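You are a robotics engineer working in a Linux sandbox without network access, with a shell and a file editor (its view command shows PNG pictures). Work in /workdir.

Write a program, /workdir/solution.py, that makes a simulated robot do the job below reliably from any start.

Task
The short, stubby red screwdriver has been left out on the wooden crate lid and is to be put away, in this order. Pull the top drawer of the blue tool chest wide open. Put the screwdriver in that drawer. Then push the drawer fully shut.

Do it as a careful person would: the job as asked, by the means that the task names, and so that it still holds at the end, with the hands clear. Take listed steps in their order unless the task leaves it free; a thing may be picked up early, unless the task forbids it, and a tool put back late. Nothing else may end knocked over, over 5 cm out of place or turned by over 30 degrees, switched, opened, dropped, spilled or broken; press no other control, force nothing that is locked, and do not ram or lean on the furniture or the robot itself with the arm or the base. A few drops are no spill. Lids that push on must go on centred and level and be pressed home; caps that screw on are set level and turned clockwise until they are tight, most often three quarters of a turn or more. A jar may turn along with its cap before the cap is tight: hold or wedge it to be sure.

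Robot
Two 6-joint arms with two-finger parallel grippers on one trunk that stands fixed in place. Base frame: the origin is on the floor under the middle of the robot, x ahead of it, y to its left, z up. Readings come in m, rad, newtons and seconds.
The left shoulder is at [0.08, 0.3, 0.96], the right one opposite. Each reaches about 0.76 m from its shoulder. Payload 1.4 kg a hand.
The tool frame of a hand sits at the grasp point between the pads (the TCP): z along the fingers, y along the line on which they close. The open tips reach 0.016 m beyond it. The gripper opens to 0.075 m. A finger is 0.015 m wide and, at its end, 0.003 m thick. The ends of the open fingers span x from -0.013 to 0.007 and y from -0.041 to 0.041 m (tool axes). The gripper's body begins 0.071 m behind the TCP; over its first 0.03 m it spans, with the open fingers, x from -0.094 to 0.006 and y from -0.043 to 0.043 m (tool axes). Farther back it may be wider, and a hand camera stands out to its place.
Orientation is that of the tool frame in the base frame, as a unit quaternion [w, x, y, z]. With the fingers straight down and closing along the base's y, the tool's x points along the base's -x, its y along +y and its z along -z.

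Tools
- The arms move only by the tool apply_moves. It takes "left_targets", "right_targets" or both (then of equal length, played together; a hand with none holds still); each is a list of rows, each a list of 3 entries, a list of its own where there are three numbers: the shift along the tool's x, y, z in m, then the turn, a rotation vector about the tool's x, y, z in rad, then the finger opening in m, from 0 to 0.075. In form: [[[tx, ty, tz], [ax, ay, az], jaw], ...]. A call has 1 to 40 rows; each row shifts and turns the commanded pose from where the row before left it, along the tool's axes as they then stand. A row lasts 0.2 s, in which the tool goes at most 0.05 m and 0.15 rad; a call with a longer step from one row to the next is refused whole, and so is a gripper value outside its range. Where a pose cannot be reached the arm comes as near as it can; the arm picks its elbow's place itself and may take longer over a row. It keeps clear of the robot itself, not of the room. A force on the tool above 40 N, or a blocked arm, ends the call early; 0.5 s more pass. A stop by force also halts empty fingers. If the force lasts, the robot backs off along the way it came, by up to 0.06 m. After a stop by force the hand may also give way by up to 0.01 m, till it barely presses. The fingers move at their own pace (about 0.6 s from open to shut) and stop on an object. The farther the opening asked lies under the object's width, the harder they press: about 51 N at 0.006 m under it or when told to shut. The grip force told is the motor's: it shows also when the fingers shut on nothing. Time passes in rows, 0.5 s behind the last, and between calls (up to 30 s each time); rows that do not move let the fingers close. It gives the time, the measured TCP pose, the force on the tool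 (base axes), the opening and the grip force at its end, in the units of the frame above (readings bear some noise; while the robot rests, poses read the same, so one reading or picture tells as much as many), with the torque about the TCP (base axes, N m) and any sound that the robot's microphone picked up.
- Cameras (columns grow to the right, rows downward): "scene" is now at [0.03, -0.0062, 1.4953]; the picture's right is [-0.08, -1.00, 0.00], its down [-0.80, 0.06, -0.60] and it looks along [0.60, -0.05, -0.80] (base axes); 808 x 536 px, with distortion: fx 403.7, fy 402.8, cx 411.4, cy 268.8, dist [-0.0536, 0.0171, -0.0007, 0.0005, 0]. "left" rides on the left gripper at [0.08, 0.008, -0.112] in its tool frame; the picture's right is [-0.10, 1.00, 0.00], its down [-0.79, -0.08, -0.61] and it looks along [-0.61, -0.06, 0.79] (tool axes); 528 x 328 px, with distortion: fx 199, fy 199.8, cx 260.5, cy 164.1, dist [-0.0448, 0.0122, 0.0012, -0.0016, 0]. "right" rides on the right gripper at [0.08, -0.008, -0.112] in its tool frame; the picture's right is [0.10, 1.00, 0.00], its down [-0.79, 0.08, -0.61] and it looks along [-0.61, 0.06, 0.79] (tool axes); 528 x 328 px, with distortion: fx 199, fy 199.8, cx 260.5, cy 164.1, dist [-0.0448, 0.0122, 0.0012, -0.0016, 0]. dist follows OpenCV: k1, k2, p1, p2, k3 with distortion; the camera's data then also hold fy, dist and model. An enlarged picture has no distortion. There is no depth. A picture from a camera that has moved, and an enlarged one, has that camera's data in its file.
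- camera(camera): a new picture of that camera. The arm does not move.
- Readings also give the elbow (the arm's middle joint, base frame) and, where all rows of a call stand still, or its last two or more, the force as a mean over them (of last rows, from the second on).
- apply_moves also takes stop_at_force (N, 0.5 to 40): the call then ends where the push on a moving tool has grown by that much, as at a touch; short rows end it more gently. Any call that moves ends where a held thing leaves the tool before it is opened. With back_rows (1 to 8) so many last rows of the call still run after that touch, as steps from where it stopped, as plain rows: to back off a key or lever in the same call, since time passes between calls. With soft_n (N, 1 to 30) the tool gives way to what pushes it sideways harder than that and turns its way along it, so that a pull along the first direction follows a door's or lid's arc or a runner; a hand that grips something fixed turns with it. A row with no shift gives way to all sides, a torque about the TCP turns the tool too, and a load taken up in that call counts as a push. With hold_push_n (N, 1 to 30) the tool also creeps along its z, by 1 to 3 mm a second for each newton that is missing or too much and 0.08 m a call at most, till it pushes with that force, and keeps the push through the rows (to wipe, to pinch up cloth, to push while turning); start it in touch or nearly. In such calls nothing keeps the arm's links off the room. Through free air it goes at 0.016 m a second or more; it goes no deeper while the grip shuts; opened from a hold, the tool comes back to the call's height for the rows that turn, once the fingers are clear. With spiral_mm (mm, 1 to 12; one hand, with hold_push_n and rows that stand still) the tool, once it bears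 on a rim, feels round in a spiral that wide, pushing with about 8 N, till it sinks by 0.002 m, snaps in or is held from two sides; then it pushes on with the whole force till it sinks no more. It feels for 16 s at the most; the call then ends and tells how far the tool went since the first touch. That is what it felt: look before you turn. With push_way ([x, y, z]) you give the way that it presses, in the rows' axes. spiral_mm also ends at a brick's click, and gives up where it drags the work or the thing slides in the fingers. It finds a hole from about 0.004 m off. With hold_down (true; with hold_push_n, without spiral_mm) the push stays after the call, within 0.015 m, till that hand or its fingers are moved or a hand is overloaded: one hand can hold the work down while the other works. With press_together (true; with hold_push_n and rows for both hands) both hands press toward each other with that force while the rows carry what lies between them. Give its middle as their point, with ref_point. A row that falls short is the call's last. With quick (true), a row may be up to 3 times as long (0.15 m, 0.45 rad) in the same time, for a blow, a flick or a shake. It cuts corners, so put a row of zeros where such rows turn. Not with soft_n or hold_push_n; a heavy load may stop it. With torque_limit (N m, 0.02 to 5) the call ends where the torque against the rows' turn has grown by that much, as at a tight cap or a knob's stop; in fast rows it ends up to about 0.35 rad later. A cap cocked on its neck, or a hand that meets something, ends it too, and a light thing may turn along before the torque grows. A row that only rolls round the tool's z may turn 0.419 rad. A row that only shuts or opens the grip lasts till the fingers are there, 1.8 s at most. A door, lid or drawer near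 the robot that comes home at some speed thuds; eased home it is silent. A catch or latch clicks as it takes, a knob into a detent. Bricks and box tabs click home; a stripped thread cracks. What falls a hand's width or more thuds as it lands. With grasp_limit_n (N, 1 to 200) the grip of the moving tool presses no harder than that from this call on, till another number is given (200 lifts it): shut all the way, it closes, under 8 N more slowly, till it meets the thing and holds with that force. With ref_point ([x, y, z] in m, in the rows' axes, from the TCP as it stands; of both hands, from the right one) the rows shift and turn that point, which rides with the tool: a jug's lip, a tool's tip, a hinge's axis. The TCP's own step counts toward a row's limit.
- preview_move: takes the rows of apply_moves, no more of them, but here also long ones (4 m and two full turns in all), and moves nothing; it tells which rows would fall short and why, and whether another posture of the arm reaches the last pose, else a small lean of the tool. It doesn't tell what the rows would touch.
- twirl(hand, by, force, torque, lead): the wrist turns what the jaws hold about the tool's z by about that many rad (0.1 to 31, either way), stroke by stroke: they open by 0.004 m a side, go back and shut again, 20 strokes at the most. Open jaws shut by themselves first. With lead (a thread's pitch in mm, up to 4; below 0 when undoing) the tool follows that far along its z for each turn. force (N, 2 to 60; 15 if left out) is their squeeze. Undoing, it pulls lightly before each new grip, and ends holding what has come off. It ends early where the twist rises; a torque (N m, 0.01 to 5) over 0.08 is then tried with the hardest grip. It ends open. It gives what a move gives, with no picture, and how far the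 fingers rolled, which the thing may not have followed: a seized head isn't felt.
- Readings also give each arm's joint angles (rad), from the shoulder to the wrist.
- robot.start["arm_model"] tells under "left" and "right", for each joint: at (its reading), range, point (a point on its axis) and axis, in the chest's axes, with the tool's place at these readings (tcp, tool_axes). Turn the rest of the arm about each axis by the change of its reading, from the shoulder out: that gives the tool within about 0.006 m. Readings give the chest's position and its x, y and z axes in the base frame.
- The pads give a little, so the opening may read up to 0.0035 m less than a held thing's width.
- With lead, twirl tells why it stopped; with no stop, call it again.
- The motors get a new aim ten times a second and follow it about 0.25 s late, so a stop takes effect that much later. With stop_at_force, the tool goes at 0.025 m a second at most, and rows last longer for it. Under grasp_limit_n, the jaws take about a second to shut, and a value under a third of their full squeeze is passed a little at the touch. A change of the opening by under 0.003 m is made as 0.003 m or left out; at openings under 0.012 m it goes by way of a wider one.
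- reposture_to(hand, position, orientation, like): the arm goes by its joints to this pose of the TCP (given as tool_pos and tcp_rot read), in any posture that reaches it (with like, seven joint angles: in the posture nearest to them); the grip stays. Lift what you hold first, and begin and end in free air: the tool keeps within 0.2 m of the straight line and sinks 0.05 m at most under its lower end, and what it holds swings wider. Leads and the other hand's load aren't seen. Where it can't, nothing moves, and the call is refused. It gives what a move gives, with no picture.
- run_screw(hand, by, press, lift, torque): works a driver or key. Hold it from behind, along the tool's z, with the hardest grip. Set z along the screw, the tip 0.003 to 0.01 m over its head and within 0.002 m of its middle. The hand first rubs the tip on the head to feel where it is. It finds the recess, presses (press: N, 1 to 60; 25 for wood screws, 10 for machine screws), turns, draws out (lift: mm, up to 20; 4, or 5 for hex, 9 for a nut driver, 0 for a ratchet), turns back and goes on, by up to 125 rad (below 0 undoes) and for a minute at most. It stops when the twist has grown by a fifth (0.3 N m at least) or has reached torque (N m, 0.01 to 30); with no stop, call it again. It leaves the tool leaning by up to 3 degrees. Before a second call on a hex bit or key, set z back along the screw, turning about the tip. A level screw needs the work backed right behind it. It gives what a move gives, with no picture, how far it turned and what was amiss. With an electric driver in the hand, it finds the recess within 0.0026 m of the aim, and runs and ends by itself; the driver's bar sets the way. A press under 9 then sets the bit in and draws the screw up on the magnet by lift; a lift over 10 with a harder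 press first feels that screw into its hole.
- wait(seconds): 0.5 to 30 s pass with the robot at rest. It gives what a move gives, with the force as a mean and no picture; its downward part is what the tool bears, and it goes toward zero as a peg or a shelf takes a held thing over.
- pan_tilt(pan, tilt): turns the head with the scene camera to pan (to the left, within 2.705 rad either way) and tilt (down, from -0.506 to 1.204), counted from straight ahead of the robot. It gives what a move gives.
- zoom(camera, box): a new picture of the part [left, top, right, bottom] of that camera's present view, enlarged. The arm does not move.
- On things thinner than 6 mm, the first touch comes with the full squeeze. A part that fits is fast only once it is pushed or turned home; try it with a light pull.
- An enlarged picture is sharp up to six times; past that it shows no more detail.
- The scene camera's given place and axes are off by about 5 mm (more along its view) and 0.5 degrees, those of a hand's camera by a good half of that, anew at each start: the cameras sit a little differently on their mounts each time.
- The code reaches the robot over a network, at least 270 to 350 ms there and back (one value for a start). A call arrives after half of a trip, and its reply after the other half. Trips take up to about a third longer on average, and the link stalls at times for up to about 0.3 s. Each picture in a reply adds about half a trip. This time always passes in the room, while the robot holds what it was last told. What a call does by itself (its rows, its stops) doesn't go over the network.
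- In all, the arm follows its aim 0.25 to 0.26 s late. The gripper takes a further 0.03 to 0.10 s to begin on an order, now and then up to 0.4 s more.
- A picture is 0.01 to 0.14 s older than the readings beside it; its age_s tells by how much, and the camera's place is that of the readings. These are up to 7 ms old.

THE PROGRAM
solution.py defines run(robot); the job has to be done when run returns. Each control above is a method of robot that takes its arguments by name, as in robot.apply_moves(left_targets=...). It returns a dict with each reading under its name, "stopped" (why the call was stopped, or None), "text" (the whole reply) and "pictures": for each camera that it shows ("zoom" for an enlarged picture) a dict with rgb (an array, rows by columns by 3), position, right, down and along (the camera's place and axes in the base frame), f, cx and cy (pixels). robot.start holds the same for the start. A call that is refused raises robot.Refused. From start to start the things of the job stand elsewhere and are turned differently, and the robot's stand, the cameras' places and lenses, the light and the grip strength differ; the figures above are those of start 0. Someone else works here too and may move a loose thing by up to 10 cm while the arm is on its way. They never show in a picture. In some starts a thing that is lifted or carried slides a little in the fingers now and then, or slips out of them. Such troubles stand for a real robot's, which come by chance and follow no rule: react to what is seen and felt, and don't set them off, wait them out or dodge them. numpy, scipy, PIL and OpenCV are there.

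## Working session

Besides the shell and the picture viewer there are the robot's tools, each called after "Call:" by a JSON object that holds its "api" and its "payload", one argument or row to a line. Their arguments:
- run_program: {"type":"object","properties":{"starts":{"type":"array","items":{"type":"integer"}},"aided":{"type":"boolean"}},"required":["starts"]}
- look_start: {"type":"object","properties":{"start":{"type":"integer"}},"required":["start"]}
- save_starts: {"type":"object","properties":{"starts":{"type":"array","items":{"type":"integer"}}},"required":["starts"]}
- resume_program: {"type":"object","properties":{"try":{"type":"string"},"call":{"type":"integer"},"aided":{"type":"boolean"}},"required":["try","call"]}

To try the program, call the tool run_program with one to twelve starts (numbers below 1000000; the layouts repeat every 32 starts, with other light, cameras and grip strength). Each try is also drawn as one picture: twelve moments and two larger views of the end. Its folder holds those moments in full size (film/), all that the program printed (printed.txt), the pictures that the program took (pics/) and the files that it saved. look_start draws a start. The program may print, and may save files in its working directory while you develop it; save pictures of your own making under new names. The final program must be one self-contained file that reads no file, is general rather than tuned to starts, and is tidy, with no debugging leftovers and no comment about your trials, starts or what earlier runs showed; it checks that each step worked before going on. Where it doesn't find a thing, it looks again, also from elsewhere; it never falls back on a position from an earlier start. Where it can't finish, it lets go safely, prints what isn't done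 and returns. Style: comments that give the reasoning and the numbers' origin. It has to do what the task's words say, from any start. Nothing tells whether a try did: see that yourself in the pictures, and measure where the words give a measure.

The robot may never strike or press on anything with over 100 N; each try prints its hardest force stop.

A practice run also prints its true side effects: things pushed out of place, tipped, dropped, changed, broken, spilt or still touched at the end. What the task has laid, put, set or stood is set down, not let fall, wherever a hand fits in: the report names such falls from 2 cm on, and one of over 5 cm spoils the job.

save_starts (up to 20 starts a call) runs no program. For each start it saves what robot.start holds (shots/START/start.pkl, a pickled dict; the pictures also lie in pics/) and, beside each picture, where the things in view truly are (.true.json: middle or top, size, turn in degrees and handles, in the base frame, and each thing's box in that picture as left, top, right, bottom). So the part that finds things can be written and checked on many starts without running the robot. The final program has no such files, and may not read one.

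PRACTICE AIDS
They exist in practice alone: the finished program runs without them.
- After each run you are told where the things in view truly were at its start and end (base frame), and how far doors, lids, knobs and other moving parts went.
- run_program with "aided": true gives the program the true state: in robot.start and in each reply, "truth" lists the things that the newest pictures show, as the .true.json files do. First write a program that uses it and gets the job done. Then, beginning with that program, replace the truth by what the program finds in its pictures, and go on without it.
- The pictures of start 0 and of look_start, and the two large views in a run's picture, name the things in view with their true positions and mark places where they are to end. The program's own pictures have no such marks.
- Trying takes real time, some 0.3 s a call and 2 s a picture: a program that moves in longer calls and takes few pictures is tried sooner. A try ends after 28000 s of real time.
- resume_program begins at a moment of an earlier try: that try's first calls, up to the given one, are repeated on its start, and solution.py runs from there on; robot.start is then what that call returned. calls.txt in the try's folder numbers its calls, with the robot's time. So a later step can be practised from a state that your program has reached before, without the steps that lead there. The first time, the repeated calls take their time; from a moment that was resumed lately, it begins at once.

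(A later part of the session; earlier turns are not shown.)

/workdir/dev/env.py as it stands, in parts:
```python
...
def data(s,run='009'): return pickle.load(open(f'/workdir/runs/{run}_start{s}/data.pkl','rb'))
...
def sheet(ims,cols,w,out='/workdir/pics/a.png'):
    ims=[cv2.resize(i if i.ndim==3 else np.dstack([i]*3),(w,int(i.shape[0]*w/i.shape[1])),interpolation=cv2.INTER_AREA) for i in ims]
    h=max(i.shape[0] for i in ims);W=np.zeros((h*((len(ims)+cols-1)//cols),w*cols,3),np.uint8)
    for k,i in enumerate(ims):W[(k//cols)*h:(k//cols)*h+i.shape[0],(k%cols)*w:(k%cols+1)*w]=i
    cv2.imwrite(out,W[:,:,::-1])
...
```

View /workdir/pics/a.png

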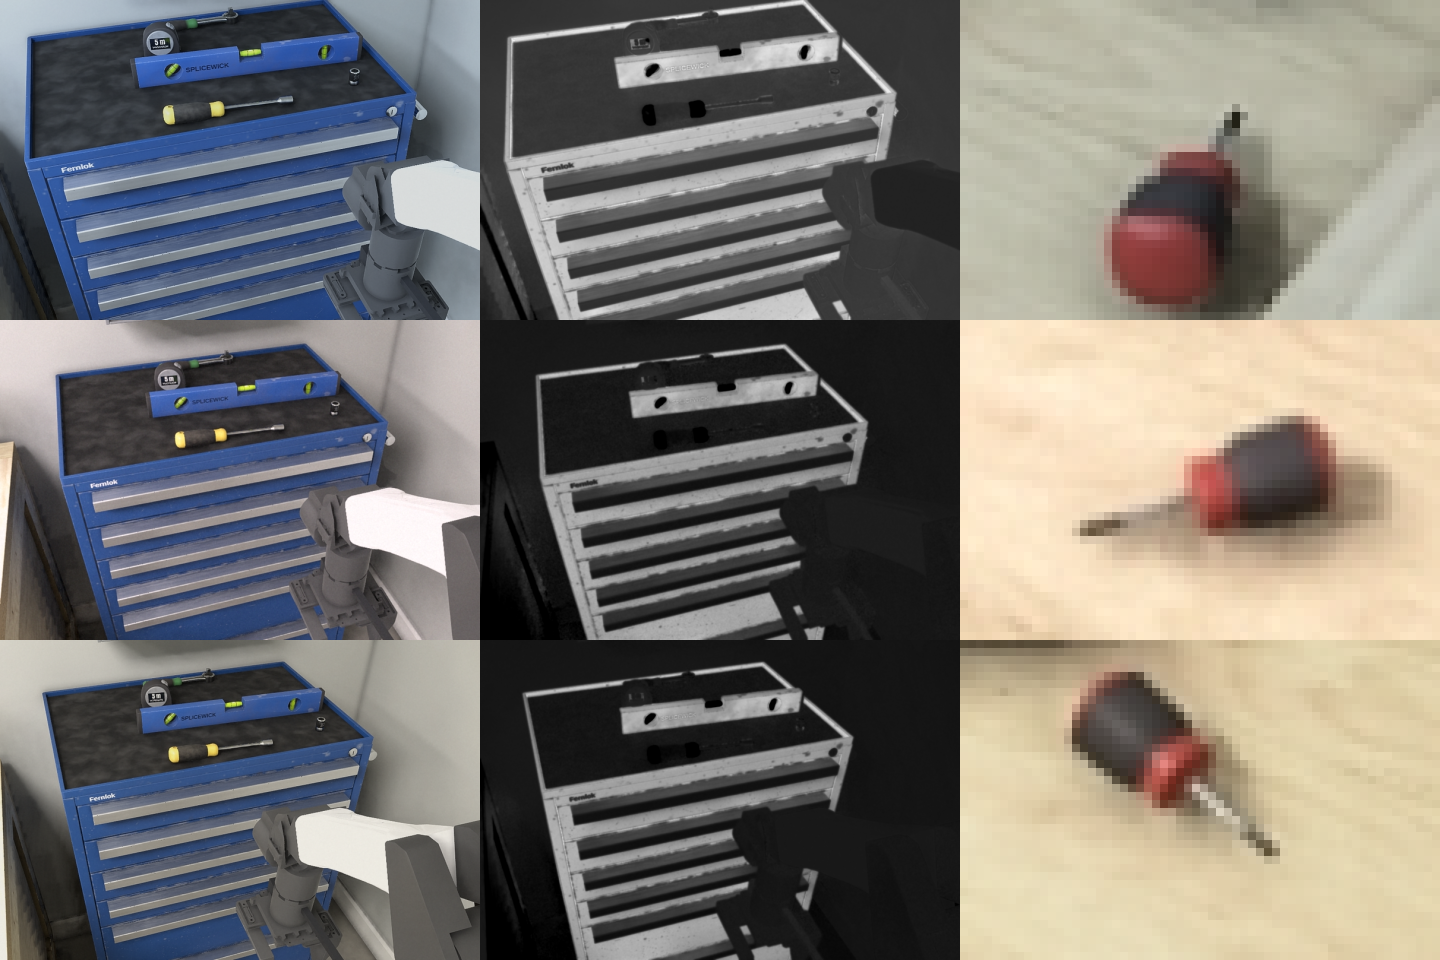

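```bash
cd /workdir; ls; ls dev; wc -l dev/p*.py; cat dev/p00_head.py dev/p05_const.py dev/p10_geom.py
```

```text
dev
pics
runs
shots
solution.py
start0
cam.py
env.py
kin.py
mont.py
p00_head.py
p05_const.py
p10_geom.py
p20_shape.py
p30_cam.py
p40_see.py
t1.py
t10.py
t11.py
t12.py
t13.py
t2.py
t3.py
t4.py
t5.py
t6.py
t7.py
t8.py
t9.py
u.py
    5 dev/p00_head.py
   28 dev/p05_const.py
  100 dev/p10_geom.py
   37 dev/p20_shape.py
   36 dev/p30_cam.py
  192 dev/p40_see.py
  398 total
import cv2
import numpy as np
from scipy.optimize import least_squares, minimize
from scipy.spatial.transform import Rotation

# ---------------------------------------------------------------- the things' sizes (m)

# Tool chest, measured on enlarged pictures and by touch. Each pull is an angle strip
# with a lip that hangs down; "the pull" below is the middle of the top lip's front.
PULL_HEIGHT = 0.912     # above the floor
PULL_LENGTH = 0.597
LIP_HEIGHT = 0.022
PULL_SPACING = 0.093    # from one drawer to the next
FACE_BEHIND = 0.028     # from the pull to the drawer's face
TRAVEL = 0.375          # from shut to the runners' stop
INSIDE_FRONT = 0.047    # from the pull to the drawer's inside
INSIDE_HALF_WIDTH = 0.304
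DRAWER_FLOOR, SIDE_TOP, FRONT_TOP = 0.852, 0.916, 0.928

# Crate lid: a panel, framed by battens and a front board that stand 18 mm proud.
PANEL, BOARD = 0.800, 0.818

# Screwdriver: rings as (distance from the butt, half width, colour up to the next ring).
RED, BLACK, STEEL = 1, 2, 3
PROFILE = [(0.000, 0.0060, RED), (0.002, 0.0120, RED), (0.005, 0.0155, RED),
           (0.0085, 0.0170, BLACK), (0.026, 0.0170, BLACK), (0.034, 0.0155, BLACK),
           (0.041, 0.0132, RED), (0.044, 0.0130, RED), (0.048, 0.0140, RED),
           (0.051, 0.0125, RED), (0.052, 0.0030, STEEL), (0.079, 0.0030, BLACK),
           (0.091, 0.0028, BLACK), (0.095, 0.0008, BLACK)]
GRIP_AT = 0.021         # the middle of the handle's thick part, from the butt
AXIS_HEIGHT = 0.0165    # of its axis over what it lies on


# ---------------------------------------------------------------- geometry

UP = np.array([0.0, 0.0, 1.0])


def unit(v):
    v = np.asarray(v, float)
    return v / np.linalg.norm(v)


def turn(axis, angle):
    return Rotation.from_rotvec(unit(axis) * angle).as_matrix()


def level(heading):
    """The level unit vector with this heading."""
    return np.array([np.cos(heading), np.sin(heading), 0.0])


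def wrap(angle):
    return (angle + np.pi) % (2 * np.pi) - np.pi


def angle_between(R0, R1):
    return np.linalg.norm(Rotation.from_matrix(R0.T @ R1).as_rotvec())


def aim(heading, pitch, roll=0.0):
    """Tool axes with the fingers along a heading, pitched below level and rolled.

    With no roll the jaws close level and the camera hangs below the hand.
    """
    ahead = np.array([[0, 0, 1], [0, 1, 0], [-1, 0, 0]], float)
    return turn(UP, heading) @ turn([0, 1, 0], pitch) @ ahead @ turn(UP, roll)


class Kinematics:
    """One arm: a yaw joint, three parallel pitch joints, a wrist swing and a roll."""

    def __init__(self, start, hand):
        model = start["arm_model"][hand]
        self.used = [i for i, a in enumerate(model["axis"]) if np.linalg.norm(a) > 0.5]
        origin, axes = np.array(start["chest position"]), np.array(start["chest axes"]).T
        self.at = np.array(model["at"])[self.used]
        self.range = np.array(model["range"])[self.used]
        self.points = np.array(model["point"])[self.used] @ axes.T + origin
        self.axes = np.array([unit(model["axis"][i]) for i in self.used]) @ axes.T
        self.tcp = axes @ np.array(model["tcp"]) + origin
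        self.tool = Rotation.from_matrix(axes @ np.array(model["tool_axes"]).T).as_matrix()
        # The link lengths are read off a posture that lies flat in the x-z plane.
        self.flat = np.array([0.0, *self.at[1:4], np.pi / 2, 0.0])
        p, R, points, axes = self.chain(self.flat)
        self.base, shoulder, elbow, wrist = points[:4]
        centre = points[5] + axes[5] * ((points[4] - points[5]) @ axes[5])
        self.centre_in_tool = R.T @ (centre - p)
        self.shoulder = shoulder - self.base
        links = np.array([elbow - shoulder, wrist - elbow, R[:, 2] * ((centre - wrist) @ R[:, 2])])
        self.lengths = np.linalg.norm(links, axis=1)
        self.slopes = np.arctan2(-links[:, 2], links[:, 0])
        self.signs = np.sign([axes[0][2], axes[4] @ R[:, 0], axes[5] @ R[:, 2]])

    def chain(self, q):
        R, shift, points, axes = np.eye(3), np.zeros(3), [], []
        for point, axis, change in zip(self.points, self.axes, q - self.at):
            points.append(R @ point + shift)
            axes.append(R @ axis)
            step = turn(axis, change)
            shift = shift + R @ (point - step @ point)
            R = R @ step
        return R @ self.tcp + shift, R @ self.tool, np.array(points), np.array(axes)

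    def forward(self, q):
        return self.chain(q)[:2]

    def inverse(self, p, R):
        """Joint angles (elbow up) for a pose, and the room left to the nearest limit.

        The room is in rad; 1 cm of unused arm's length counts as 0.1 rad.
        """
        centre = p + R @ self.centre_in_tool - self.base
        heading = np.arctan2(centre[1], centre[0])
        out = level(heading)
        side = np.array([-out[1], out[0], 0.0])
        swing = np.arcsin(np.clip(R[:, 2] @ side, -1, 1))
        slope = np.arctan2(-R[2, 2], R[:, 2] @ out)
        upper, fore, last = self.lengths
        x = centre @ out - self.shoulder[0] - last * np.cos(slope)
        z = centre[2] - self.shoulder[2] + last * np.sin(slope)
        span = np.hypot(x, z)
        bend = np.arccos(np.clip((span**2 - upper**2 - fore**2) / (2 * upper * fore), -1, 1))
        first = np.arctan2(-z, x) - np.arctan2(fore * np.sin(bend), upper + fore * np.cos(bend))
        hinge = -np.sin(slope) * out - np.cos(slope) * UP
        roll = np.arctan2(-(R[:, 1] @ hinge), R[:, 0] @ hinge)
        changes = np.array([first, first + bend, slope]) - self.slopes
        q = self.flat + [self.signs[0] * heading, changes[0], changes[1] - changes[0],
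                         wrap(changes[2] - changes[1]), -self.signs[1] * swing,
                         self.signs[2] * roll]
        room = min((q - self.range[:, 0]).min(), (self.range[:, 1] - q).min(),
                   10 * (upper + fore - span))
        return q, room
```

```bash
cd /workdir; cat dev/p20_shape.py dev/p30_cam.py dev/p40_see.py
```

```text
def hand_outline(gap):
    """Points on the hand's outline in the tool frame, at most 1 cm apart.

    The fingers' ends, the body and the camera's place are from the data sheet; the
    rest is measured on enlarged side views of the hand.
    """
    edges = []
    # x, z and thickness at the corners of a finger, which is a three-cornered plate
    corners = [(0.007, -0.066, 0.025), (0.007, -0.045, 0.025), (0.007, 0.016, 0.003),
               (-0.010, 0.016, 0.003), (-0.060, -0.037, 0.020), (-0.097, -0.048, 0.025),
               (-0.097, -0.066, 0.025)]
    for s in (-1, 1):
        edges.append([(x, s * (gap / 2 + thick), z) for x, z, thick in corners])
    for z in (-0.066, -0.090):  # the slide that carries the fingers
        edges.append([(0.006, -0.045, z), (0.006, 0.045, z), (-0.097, 0.045, z),
                      (-0.097, -0.045, z), (0.006, -0.045, z)])
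    ring = np.linspace(0, 2 * np.pi, 9)
    for z, r in ((-0.11, 0.032), (-0.13, 0.032), (-0.15, 0.045), (-0.18, 0.06), (-0.22, 0.06)):
        edges.append([(-0.044 + r * np.cos(a), r * np.sin(a), z) for a in ring])  # motor, wrist
    for y in (-0.018, 0.018):  # the camera and its stalk
        edges.append([(0.0, y / 2, -0.120), (0.070, y, -0.120), (0.085, y, -0.107),
                      (0.100, y, -0.122), (0.085, y, -0.137)])
    points = []
    for edge in edges:
        edge = np.array(edge)
        for a, b in zip(edge[:-1], edge[1:]):
            points.append(np.linspace(a, b, int(np.linalg.norm(b - a) / 0.01) + 2))
    return np.vstack(points)


def across(heading, lean, tilt):
    """Tool axes for jaws that close across a rod lying along the heading.

    From fingers straight down, `lean` swings them toward the heading (the camera
    then sinks) and `tilt` rolls the hand about the rod.
    """
    return turn(level(heading), tilt) @ aim(heading, np.pi / 2 - lean)
def camera_axes(pic):
    return np.array([pic["right"], pic["down"], pic["along"]], float).T


def rays(pic, pixels):
    """Base-frame directions through pixels, scaled to one unit along the view."""
    matrix = np.array([[pic["f"], 0, pic["cx"]], [0, pic.get("fy", pic["f"]), pic["cy"]], [0, 0, 1]])
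    flat = cv2.undistortPoints(np.asarray(pixels, float).reshape(-1, 1, 2), matrix,
                               np.asarray(pic.get("dist", np.zeros(5)), float)).reshape(-1, 2)
    return np.c_[flat, np.ones(len(flat))] @ camera_axes(pic).T


def at_height(pic, pixels, z):
    """Where the rays through pixels meet the level plane at this height."""
    d = rays(pic, pixels)
    return pic["position"] + d * ((z - pic["position"][2]) / d[:, 2:])


def project(pic, points):
    """Pixels of base-frame points; points far outside the view stay outside."""
    local = (np.asarray(points, float) - pic["position"]) @ camera_axes(pic)
    depth = np.maximum(local[..., 2], 1e-3)
    x, y = np.clip(local[..., 0] / depth, -3, 3), np.clip(local[..., 1] / depth, -3, 3)
    if "dist" in pic:
        k1, k2, p1, p2, k3 = pic["dist"]
        r = x * x + y * y
        gain = 1 + r * (k1 + r * (k2 + r * k3))
        x, y = (x * gain + 2 * p1 * x * y + p2 * (r + 2 * x * x),
                y * gain + 2 * p2 * x * y + p1 * (r + 2 * y * y))
    return np.stack([pic["f"] * x + pic["cx"], pic.get("fy", pic["f"]) * y + pic["cy"]], -1)


def sample(pic, image, points):
    """The image's values where a 2-d grid of base-frame points shows; 0 outside it."""
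    uv = project(pic, points).astype(np.float32)
    return cv2.remap(image, uv[..., 0], uv[..., 1], cv2.INTER_LINEAR)
def soft(x):
    """A smooth step from 0 to 1 as x passes from about -2 to 2."""
    return 1 / (1 + np.exp(-np.clip(x, -20, 20)))


def log_colours(rgb):
    """Logs of the channels: their differences hardly change with the brightness."""
    return np.moveaxis(np.log(cv2.GaussianBlur(rgb.astype(np.float32), (0, 0), 0.7) + 10), -1, 0)


def redness(rgb):
    """Near 1 on the handle's red (log R/G about 0.9; wood stays under 0.3). Brass is
    told from it by having much more green than blue."""
    r, g, b = log_colours(rgb)
    return soft((r - g - np.maximum(g - b - 0.2, 0) - 0.45) / 0.05)


def blueness(rgb):
    """Near 1 on the chest's paint (log B/R over 1; aluminium stays under 0.5)."""
    r, _, b = log_colours(rgb)
    return soft((b - r - 0.62) / 0.07)


class Chest:
    """The shut top drawer's pull, and the chest's axes: inward, to the left and up."""

    def __init__(self, pull, heading):
        self.pull, self.heading = pull, heading
        self.axes = turn(UP, heading)
        self.inward, self.left = self.axes[:, 0], self.axes[:, 1]

    def front(self, sideways, heights):
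        """A grid of points on the plane of the lips, from the pull."""
        return self.pull + sideways[None, :, None] * self.left + heights[:, None, None] * UP


def spot_chest(pic):
    """Roughly where the chest is: the upright plane on which the three top lips show
    as bare metal with blue paint below, each at its height."""
    blue = blueness(pic["rgb"]).astype(np.float32)
    sideways = np.arange(-0.8, 0.8, 0.01)
    lips = -PULL_SPACING * np.arange(3)
    heights = np.r_[lips - 0.004, lips - LIP_HEIGHT / 2 - 0.008]
    best, chest = 0.6 * PULL_LENGTH / 0.01, None
    for heading in np.radians(np.arange(-20, 21, 2)):
        for x in np.arange(0.5, 1.1, 0.005):
            guess = Chest(np.array([x, -0.2, PULL_HEIGHT]), heading)
            seen = sample(pic, blue, guess.front(sideways, heights))
            match = ((1 - seen[:3]) * seen[3:]).mean(0)
            if match.sum() > best:
                best = match.sum()
                middle = np.median(sideways[match > 0.5 * match.max()])
                chest = Chest(guess.pull + middle * guess.left, heading)
    return chest


def measure_chest(pic, rough):
    """Place the chest by the lower corners of its top lip. They are level and a known
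    length apart, which fixes range and heading. None if the lip isn't seen whole."""
    sideways, heights = np.arange(-0.38, 0.38, 0.001), np.arange(0.004, -0.032, -0.0005)
    blue = sample(pic, blueness(pic["rgb"]).astype(np.float32), rough.front(sideways, heights))
    edge = ((1 - blue[:-8]) * blue[8:])  # metal, and paint 4 mm lower
    columns = np.flatnonzero((edge.max(0) > 0.5) & (abs(sideways) < 0.26))
    if len(columns) < 300:
        return None
    lower = (heights[:-8] - 0.002) @ edge[:, columns]**2 / (edge[:, columns]**2).sum(0)
    line = least_squares(lambda c: np.polyval(c, sideways[columns]) - lower, [0, np.median(lower)],
                         loss="soft_l1", f_scale=0.0005).x
    rows = np.round((heights[0] - np.polyval(line, sideways) - 0.005) / 0.0005).astype(int)
    on_lip = cv2.blur(blue, (1, 7))[np.clip(rows, 0, len(heights) - 1), np.arange(len(sideways))]
    middle = len(sideways) // 2
    painted = np.flatnonzero(np.convolve(on_lip, np.ones(5) / 5, "same") > 0.5)
    if not (painted < middle).any() or not (painted > middle).any():
        return None
    ends = sideways[[painted[painted < middle].max(), painted[painted > middle].min()]]
    corners = rough.pull + ends[:, None] * rough.left + np.polyval(line, ends)[:, None] * UP
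    scale = PULL_LENGTH / (ends[1] - ends[0])
    if abs(scale - 1) > 0.05:
        return None
    downward = (corners - pic["position"]) / (pic["position"][2] - corners[:, 2:])
    right, left = pic["position"] + downward * PULL_LENGTH / np.linalg.norm(downward[1] - downward[0])
    along = left - right
    return Chest((left + right) / 2 + LIP_HEIGHT / 2 * UP, np.arctan2(-along[0], along[1]))


class Screwdriver:
    """A pose: the point on the axis to grip at, and axes (to the tip, sideways, up)."""

    def __init__(self, grip, axes):
        self.grip, self.axes = grip, axes

    @property
    def heading(self):
        return np.arctan2(self.axes[1, 0], self.axes[0, 0])

    def rings(self):
        """Surface points, ring by ring. The section is a rounded square."""
        a = np.linspace(0, 2 * np.pi, 16, endpoint=False)
        section = np.c_[0 * a, np.cos(a), np.sin(a)] / (abs(np.cos(a))**2.8
                                                        + abs(np.sin(a))**2.8)[:, None]**(1 / 2.8)
        along, width = np.array(PROFILE)[:, :2].T
        local = width[:, None, None] * section + (along - GRIP_AT)[:, None, None] * [1, 0, 0]
        return self.grip + local @ self.axes.T


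class Match:
    """Scores screwdriver poses by drawing them over a square part of a picture."""

    def __init__(self, pic, centre, half, size):
        self.pic, self.size = pic, size
        self.corner, self.scale = np.asarray(centre) - half, size / (2 * half)
        warp = np.c_[np.eye(2) * self.scale, -self.corner * self.scale]
        rgb = cv2.GaussianBlur(pic["rgb"], (0, 0), max(0.3, 0.4 / self.scale))
        rgb = cv2.warpAffine(rgb, warp, (size, size), borderValue=(200, 200, 200))
        self.red = redness(rgb)
        # The black grip is about a third as bright as the red beside it.
        bright = np.average(rgb[..., 0], weights=self.red + 1e-9)
        dark = soft((0.55 - rgb.max(2) / bright) / 0.04) * (1 - self.red)
        # Dark counts for less than red either way: fingers and shadows are dark too.
        self.gains = {RED: 2 * self.red - 1 + 0.4 * dark, BLACK: 1.3 * dark - 0.8}

    def draw(self, thing):
        corners = np.round((project(self.pic, thing.rings()) - self.corner) * self.scale * 16)
        corners = np.clip(corners, -1e5, 1e5).astype(np.int32)
        viewer = (self.pic["position"] - thing.grip) @ thing.axes[:, 0] + GRIP_AT
        labels = np.zeros((self.size, self.size), np.uint8)
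        for k in sorted(range(len(PROFILE) - 1),
                        key=lambda k: -abs((PROFILE[k][0] + PROFILE[k + 1][0]) / 2 - viewer)):
            hull = cv2.convexHull(corners[k:k + 2].reshape(-1, 2))
            cv2.fillConvexPoly(labels, hull, PROFILE[k][2], shift=4)
        return labels

    def score(self, thing):
        labels = self.draw(thing)
        return sum(gain[labels == colour].sum() for colour, gain in self.gains.items())

    def quality(self, thing):
        """From 0 to 1: how well both the red parts and the black grip agree."""
        labels = self.draw(thing)
        red, black = labels == RED, labels == BLACK
        overlap = self.red[red].sum() / max(np.maximum(self.red, red).sum(), 1)
        return overlap * ((self.gains[BLACK][black] > 0).sum() + 1) / (black.sum() + 1)

    def refine(self, thing, free, rounds=2):
        """The best pose near this one. Unless free, it stays level at its height."""
        def pose(v):
            v = np.r_[v, 0, 0] if not free else v
            return Screwdriver(thing.grip + 0.004 * v[[0, 1, 3]],
                               thing.axes @ turn(UP, 0.12 * v[2]) @ turn([0, 1, 0], 0.08 * v[4]))

        v = np.zeros(5 if free else 3)
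        for _ in range(rounds):
            v = minimize(lambda v: -self.score(pose(v)), v, method="Nelder-Mead",
                         options={"initial_simplex": v + np.r_[[0 * v], np.eye(len(v))],
                                  "xatol": 0.05, "fatol": 0.5, "maxfev": 250}).x
        return pose(v)


def spot_screwdriver(pic, near, radius):
    """The screwdriver lying within a radius of a point, roughly; or None."""
    red = redness(pic["rgb"])
    _, _, stats, centres = cv2.connectedComponentsWithStats((red > 0.5).astype(np.uint8))
    height = near[2]
    best, found = 0.35, None
    for area, centre in zip(stats[1:, cv2.CC_STAT_AREA], centres[1:]):
        place = at_height(pic, centre, height)[0]
        depth = (place - pic["position"]) @ pic["along"]
        if depth < 0.04 or np.linalg.norm(place - near) > radius:
            continue
        pixels_per_m = pic["f"] / depth
        if not 1e-4 < area / pixels_per_m**2 < 4e-3:  # a red end shows 2 to 13 cm2
            continue
        match = Match(pic, centre, 0.10 * pixels_per_m, 110)
        guesses = []
        for heading in np.radians(np.arange(0, 360, 20)):
            for end in (0.004, 0.047):  # the blob is either the butt or the collar
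                guess = Screwdriver(place + (GRIP_AT - end) * level(heading), turn(UP, heading))
                guesses.append((match.score(guess), guess))
        guesses.sort(key=lambda g: -g[0])
        thing = max((match.refine(guess, False, 1) for _, guess in guesses[:4]), key=match.score)
        if match.quality(thing) > best:
            best, found = match.quality(thing), thing
    return found


def measure_screwdriver(pic, rough, free):
    """The pose refined on an enlarged picture, or None where it doesn't fit."""
    pixels = project(pic, rough.rings()).reshape(-1, 2)
    low, high = pixels.min(0), pixels.max(0)
    match = Match(pic, (low + high) / 2, 0.8 * (high - low).max(), 260)
    thing = match.refine(rough, free)
    return thing if match.quality(thing) > 0.5 else None
```

```bash
cd /workdir; cat dev/env.py dev/t12.py; cat dev/t5.py; cat solution.py
```

```text
import glob,pickle,json,sys,os,time
for f in sorted(glob.glob('/workdir/dev/p[0-9]*.py')): exec(open(f).read())
np.set_printoptions(precision=4,suppress=True,linewidth=200)
def data(s,run='009'): return pickle.load(open(f'/workdir/runs/{run}_start{s}/data.pkl','rb'))
def load(f):
    f=f.replace('.png','').replace('.json','')
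    c=json.load(open(f+'.json'));c['rgb']=cv2.imread(f+'.png')[:,:,::-1].copy()
    for k in('position','right','down','along'):c[k]=np.array(c[k])
    return c
def sheet(ims,cols,w,out='/workdir/pics/a.png'):
    ims=[cv2.resize(i if i.ndim==3 else np.dstack([i]*3),(w,int(i.shape[0]*w/i.shape[1])),interpolation=cv2.INTER_AREA) for i in ims]
    h=max(i.shape[0] for i in ims);W=np.zeros((h*((len(ims)+cols-1)//cols),w*cols,3),np.uint8)
    for k,i in enumerate(ims):W[(k//cols)*h:(k//cols)*h+i.shape[0],(k%cols)*w:(k%cols+1)*w]=i
    cv2.imwrite(out,W[:,:,::-1])
S9=[1,2,3,4,5,9,16,18,23,24]
exec(open('/workdir/dev/env.py').read())
ims=[]
def over(pic,th):
    pixels=project(pic,th.rings()).reshape(-1,2);lo,hi=pixels.min(0),pixels.max(0)
    m=Match(pic,(lo+hi)/2,0.8*(hi-lo).max(),260);L=m.draw(th)
    im=cv2.warpAffine(pic['rgb'],np.c_[np.eye(2)*m.scale,-m.corner*m.scale],(260,260))
    im[cv2.Canny(L*60,20,40)>0]=(0,255,0);return im,m.quality(th)
if __name__=='__main__':
  for s in S9:
    D=data(s);t0=time.time()
    hd=np.array([t for t in D['chest']['truth'] if t['name']=='top tool chest drawer'][0]['handles'][0])
    c=spot_chest(D['chest']['pic']);c2=measure_chest(D['chest_z']['pic'],c)
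    print(s,'chest',np.round((c.pull-hd)*1000),round(np.degrees(c.heading),1),c2 and (np.round((c2.pull-hd)*1000).tolist(),round(float(np.degrees(c2.heading)),1)),'%.1fs'%(time.time()-t0),end=' ')
    for k,near,rad,free in(('lid',np.array([0.5,0.4,0.8165]),0.45,False),('near',None,0.15,True)):
        t0=time.time();t=[t for t in D[k]['truth'] if 'stubby' in t['name']][0];G=np.array(t['handles'][0])+[0,0,.0005]
        a=spot_screwdriver(D[k]['pic'],G if near is None else near,rad)
        b=a and measure_screwdriver(D[k+'_z']['pic'],a,free)
        if b is None: print('|',k,'NONE',a,end=' ');continue
        im,q=over(D[k+'_z']['pic'],b);ims.append(im)
        print('|',k,np.round((b.grip-G)*1000,1),'yaw %.0f dip %.0f q %.2f %.1fs'%(np.degrees(wrap(b.heading-np.radians(t['yaw']))),np.degrees(np.arcsin(b.axes[2,0])),q,time.time()-t0),end=' ')
    print()
  sheet(ims,7,220)
import numpy as np,pickle,time
from scipy.spatial.transform import Rotation
from scipy.optimize import minimize
exec(open('/workdir/dev/p10_geom.py').read());exec(open('/workdir/dev/p20_shape.py').read())
np.set_printoptions(precision=3,suppress=True,linewidth=200)
st=pickle.load(open('/workdir/shots/0/start.pkl','rb'))
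K=Kinematics(st,'left');H=hand_outline(0.044)
r=np.radians
rng=np.random.default_rng(0)
def ev(v,lean,x0,y0,dip=0):
    hd,tilt,dx,dy=v
    R=across(hd,lean+dip,tilt);P=H@R.T
    p=np.array([x0+dx/10,y0-dy/10,0.852-P[:,2].min()])
    p[2]=max(p[2],0.869)
    Q=P+p
    a=np.maximum(Q[:,2]-0.928,Q[:,0]-x0);b=np.maximum(Q[:,2]-0.916,y0-Q[:,1])
    return min(a.min(),b.min()),K.inverse(p,R)[1],p,H[a.argmin()],H[b.argmin()]
for (x0,y0) in ((0.47,-0.056),(0.47,0.044)):
  for lean in (-20,-10,0,10,20,30,40,50):
    res=[]
    for k in range(24):
        def f(v):
            c,room,*_=ev(v,r(lean),x0,y0);return -c+0.5*max(0,0.06-room)+max(0,abs(v[1])-r(55))
        o=minimize(f,[rng.uniform(-3,1.5),rng.choice([-.7,.7]),rng.uniform(.4,1.2),rng.uniform(.4,1.2)],method='Nelder-Mead',options=dict(maxfev=400,initial_simplex=None))
        res.append((o.fun,o.x))
    res.sort(key=lambda t:t[0]);v=res[0][1];c,room,p,ha,hb=ev(v,r(lean),x0,y0)
    print(y0,lean,'clear %.1f room %.2f'%(c*100,room),'hd %.0f tilt %.0f'%tuple(np.degrees(v[:2])),p,ha,hb)
import cv2
import numpy as np
from scipy.optimize import least_squares, minimize
from scipy.spatial.transform import Rotation

# ---------------------------------------------------------------- geometry

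UP = np.array([0.0, 0.0, 1.0])


def unit(v):
    v = np.asarray(v, float)
    return v / np.linalg.norm(v)


def turn(axis, angle):
    return Rotation.from_rotvec(unit(axis) * angle).as_matrix()


def level(heading):
    """The level unit vector with this heading."""
    return np.array([np.cos(heading), np.sin(heading), 0.0])


def wrap(angle):
    return (angle + np.pi) % (2 * np.pi) - np.pi


def angle_between(R0, R1):
    return np.linalg.norm(Rotation.from_matrix(R0.T @ R1).as_rotvec())


def aim(heading, pitch, roll=0.0):
    """Tool axes with the fingers along a heading, pitched below level and rolled.

    With no roll the jaws close level and the camera hangs below the hand.
    """
    ahead = np.array([[0, 0, 1], [0, 1, 0], [-1, 0, 0]], float)
    return turn(UP, heading) @ turn([0, 1, 0], pitch) @ ahead @ turn(UP, roll)


class Kinematics:
    """One arm: a yaw joint, three parallel pitch joints, a wrist swing and a roll."""

    def __init__(self, start, hand):
        model = start["arm_model"][hand]
        self.used = [i for i, a in enumerate(model["axis"]) if np.linalg.norm(a) > 0.5]
        origin, axes = np.array(start["chest position"]), np.array(start["chest axes"]).T
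        self.at = np.array(model["at"])[self.used]
        self.range = np.array(model["range"])[self.used]
        self.points = np.array(model["point"])[self.used] @ axes.T + origin
        self.axes = np.array([unit(model["axis"][i]) for i in self.used]) @ axes.T
        self.tcp = axes @ np.array(model["tcp"]) + origin
        self.tool = Rotation.from_matrix(axes @ np.array(model["tool_axes"]).T).as_matrix()
        # The link lengths are read off a posture that lies flat in the x-z plane.
        self.flat = np.array([0.0, *self.at[1:4], np.pi / 2, 0.0])
        p, R, points, axes = self.chain(self.flat)
        self.base, shoulder, elbow, wrist = points[:4]
        centre = points[5] + axes[5] * ((points[4] - points[5]) @ axes[5])
        self.centre_in_tool = R.T @ (centre - p)
        self.shoulder = shoulder - self.base
        links = np.array([elbow - shoulder, wrist - elbow, R[:, 2] * ((centre - wrist) @ R[:, 2])])
        self.lengths = np.linalg.norm(links, axis=1)
        self.slopes = np.arctan2(-links[:, 2], links[:, 0])
        self.signs = np.sign([axes[0][2], axes[4] @ R[:, 0], axes[5] @ R[:, 2]])

    def chain(self, q):
        R, shift, points, axes = np.eye(3), np.zeros(3), [], []
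        for point, axis, change in zip(self.points, self.axes, q - self.at):
            points.append(R @ point + shift)
            axes.append(R @ axis)
            step = turn(axis, change)
            shift = shift + R @ (point - step @ point)
            R = R @ step
        return R @ self.tcp + shift, R @ self.tool, np.array(points), np.array(axes)

    def forward(self, q):
        return self.chain(q)[:2]

    def inverse(self, p, R):
        """Joint angles (elbow up) for a pose, and the room left to the nearest limit.

        The room is in rad; 1 cm of unused arm's length counts as 0.1 rad.
        """
        centre = p + R @ self.centre_in_tool - self.base
        heading = np.arctan2(centre[1], centre[0])
        out = level(heading)
        side = np.array([-out[1], out[0], 0.0])
        swing = np.arcsin(np.clip(R[:, 2] @ side, -1, 1))
        slope = np.arctan2(-R[2, 2], R[:, 2] @ out)
        upper, fore, last = self.lengths
        x = centre @ out - self.shoulder[0] - last * np.cos(slope)
        z = centre[2] - self.shoulder[2] + last * np.sin(slope)
        span = np.hypot(x, z)
        bend = np.arccos(np.clip((span**2 - upper**2 - fore**2) / (2 * upper * fore), -1, 1))
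        first = np.arctan2(-z, x) - np.arctan2(fore * np.sin(bend), upper + fore * np.cos(bend))
        hinge = -np.sin(slope) * out - np.cos(slope) * UP
        roll = np.arctan2(-(R[:, 1] @ hinge), R[:, 0] @ hinge)
        changes = np.array([first, first + bend, slope]) - self.slopes
        q = self.flat + [self.signs[0] * heading, changes[0], changes[1] - changes[0],
                         wrap(changes[2] - changes[1]), -self.signs[1] * swing,
                         self.signs[2] * roll]
        room = min((q - self.range[:, 0]).min(), (self.range[:, 1] - q).min(),
                   10 * (upper + fore - span))
        return q, room
def hand_outline(gap):
    """Points on the hand's outline in the tool frame, at most 1 cm apart.

    The fingers' ends, the body and the camera's place are from the data sheet; the
    rest is measured on enlarged side views of the hand.
    """
    edges = []
    # x, z and thickness at the corners of a finger, which is a three-cornered plate
    corners = [(0.007, -0.066, 0.025), (0.007, -0.045, 0.025), (0.007, 0.016, 0.003),
               (-0.010, 0.016, 0.003), (-0.060, -0.037, 0.020), (-0.097, -0.048, 0.025),
               (-0.097, -0.066, 0.025)]
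    for s in (-1, 1):
        edges.append([(x, s * (gap / 2 + thick), z) for x, z, thick in corners])
    for z in (-0.066, -0.090):  # the slide that carries the fingers
        edges.append([(0.006, -0.045, z), (0.006, 0.045, z), (-0.097, 0.045, z),
                      (-0.097, -0.045, z), (0.006, -0.045, z)])
    ring = np.linspace(0, 2 * np.pi, 9)
    for z, r in ((-0.11, 0.032), (-0.13, 0.032), (-0.15, 0.045), (-0.18, 0.06), (-0.22, 0.06)):
        edges.append([(-0.044 + r * np.cos(a), r * np.sin(a), z) for a in ring])  # motor, wrist
    for y in (-0.018, 0.018):  # the camera and its stalk
        edges.append([(0.0, y / 2, -0.120), (0.070, y, -0.120), (0.085, y, -0.107),
                      (0.100, y, -0.122), (0.085, y, -0.137)])
    points = []
    for edge in edges:
        edge = np.array(edge)
        for a, b in zip(edge[:-1], edge[1:]):
            points.append(np.linspace(a, b, int(np.linalg.norm(b - a) / 0.01) + 2))
    return np.vstack(points)


def across(heading, lean, tilt):
    """Tool axes for jaws that close across a rod lying along the heading.

    From fingers straight down, `lean` swings them toward the heading (the camera
    then sinks) and `tilt` rolls the hand about the rod.
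    """
    return turn(level(heading), tilt) @ aim(heading, np.pi / 2 - lean)
def camera_axes(pic):
    return np.array([pic["right"], pic["down"], pic["along"]], float).T


def rays(pic, pixels):
    """Base-frame directions through pixels, scaled to one unit along the view."""
    matrix = np.array([[pic["f"], 0, pic["cx"]], [0, pic.get("fy", pic["f"]), pic["cy"]], [0, 0, 1]])
    flat = cv2.undistortPoints(np.asarray(pixels, float).reshape(-1, 1, 2), matrix,
                               np.asarray(pic.get("dist", np.zeros(5)), float)).reshape(-1, 2)
    return np.c_[flat, np.ones(len(flat))] @ camera_axes(pic).T


def at_height(pic, pixels, z):
    """Where the rays through pixels meet the level plane at this height."""
    d = rays(pic, pixels)
    return pic["position"] + d * ((z - pic["position"][2]) / d[:, 2:])


def project(pic, points):
    """Pixels of base-frame points; points far outside the view stay outside."""
    local = (np.asarray(points, float) - pic["position"]) @ camera_axes(pic)
    depth = np.maximum(local[..., 2], 1e-3)
    x, y = np.clip(local[..., 0] / depth, -3, 3), np.clip(local[..., 1] / depth, -3, 3)
    if "dist" in pic:
        k1, k2, p1, p2, k3 = pic["dist"]
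        r = x * x + y * y
        gain = 1 + r * (k1 + r * (k2 + r * k3))
        x, y = (x * gain + 2 * p1 * x * y + p2 * (r + 2 * x * x),
                y * gain + 2 * p2 * x * y + p1 * (r + 2 * y * y))
    return np.stack([pic["f"] * x + pic["cx"], pic.get("fy", pic["f"]) * y + pic["cy"]], -1)


def sample(pic, image, points):
    """The image's values where a 2-d grid of base-frame points shows; 0 outside it."""
    uv = project(pic, points).astype(np.float32)
    return cv2.remap(image, uv[..., 0], uv[..., 1], cv2.INTER_LINEAR)

def run(robot):
    import pickle
    s=robot.start;K={h:Kinematics(s,h) for h in('left','right')};D={}
    def qR(q): return Rotation.from_quat([q[1],q[2],q[3],q[0]]).as_matrix()
    C={h:(np.array(s[h+'_tool_pos']),qR(s[h+'_tcp_rot'])) for h in K}
    def go(h,p1,R1,jaw=0.075):
        nonlocal s
        p,R=C[h];q0=K[h].inverse(p,R)[0];q1=K[h].inverse(np.array(p1),R1)[0]
        n=int(max(2,np.ceil(abs(q1-q0).sum()/0.1)));n=min(n,40)
        rows=[]
        for i in range(1,n+1):
            pn,Rn=K[h].forward(q0+(q1-q0)*i/n)
            rows.append([(R.T@(pn-p)).tolist(),Rotation.from_matrix(R.T@Rn).as_rotvec().tolist(),jaw]);p,R=pn,Rn
        s=robot.apply_moves(**{h+'_targets':rows});C[h]=(p,R)
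    def keep(n,r,c,h=None):
        D[n]=dict(pic=r['pictures'][c],truth=r.get('truth'),p=h and s[h+'_tool_pos'],q=h and s[h+'_tcp_rot']);return D[n]['pic']
    def zoom(n,cam,pic,P,half,h=None):
        u,v=project(pic,P);H,W=pic['rgb'].shape[:2];hv=half*H/W
        u=np.clip(u,half,W-half);v=np.clip(v,hv,H-hv)
        keep(n,robot.zoom(camera=cam,box=[int(u-half),int(v-hv),int(u+half),int(v+hv)]),'zoom',h)
    r=np.radians
    go('left',[0.40,0.32,0.96],aim(0,r(65)))
    go('left',np.array([0.06,0.3,0.96])+0.34*level(r(60)),aim(r(60),r(55)))
    robot.pan_tilt(pan=-0.3,tilt=0.7)
    pic=keep('chest',robot.camera(camera='scene'),'scene')
    hd=np.array([t for t in D['chest']['truth'] if t['name']=='top tool chest drawer'][0]['handles'][0])
    zoom('chest_z','scene',pic,hd,170)
    robot.pan_tilt(pan=0.55,tilt=0.85)
    pic=keep('lid',robot.camera(camera='scene'),'scene')
    t=[t for t in D['lid']['truth'] if 'stubby' in t['name']][0]
    zoom('lid_z','scene',pic,np.array(t['centre']),68)
    go('right',[0.55,-0.3,0.95],aim(0,r(45)),0.05)
    go('right',hd+[-0.06,0,0.01]+[0,-0.3-hd[1],0],aim(0,r(10),-np.pi/2),0.05)
    pic=keep('pull',robot.camera(camera='right'),'right','right')
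    zoom('pull_z','right',pic,np.array([hd[0],-0.3,hd[2]]),130,'right')
    G=np.array(t['handles'][0]);b=None;body=hand_outline(0.06);body=body[body[:,2]<-0.03]
    for flip in (0,np.pi):
      for sk in (0,-15,15,-30,30):
        for lean in range(-20,61,5):
          for tilt in range(-35,36,5):
            R=across(r(t['yaw'])+flip+r(sk),r(lean),r(tilt));p=G-0.006*R[:,2]
            pre=p-0.06*unit(R[:,2]-UP*0.5)
            if K['left'].inverse(pre,R)[1]<0.05 or K['left'].inverse(p,R)[1]<-0.1 or (body@R[2]+p[2]).min()<0.808: continue
            c=abs(tilt)+0.3*abs(lean)+0.5*abs(sk)
            if b is None or c<b[0]: b=(c,pre,R)
    go('left',[0.45,0.35,0.96],aim(0,r(55)),0.06)
    go('left',b[1],b[2],0.06)
    pic=keep('near',robot.camera(camera='left'),'left','left')
    zoom('near_z','left',pic,np.array(t['centre']),110,'left')
    pickle.dump(D,open('data.pkl','wb'))
```

View /workdir/start0/pics/000_scene.png

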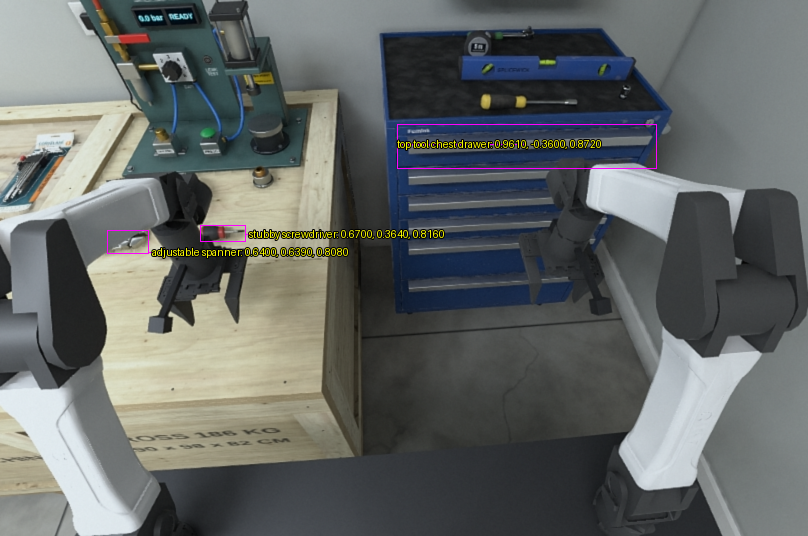

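```bash
cd /workdir; cat > dev/t14.py <<'E'
exec(open('/workdir/dev/env.py').read())
ims=[]
for s in [1,16,23,24]:
    D=data(s)
    ims+= [D['chest']['pic']['rgb'],D['lid']['pic']['rgb'],D['lid_z']['pic']['rgb']]
sheet(ims,3,600)
E
python3 dev/t14.py
```

```text
(no output)
```

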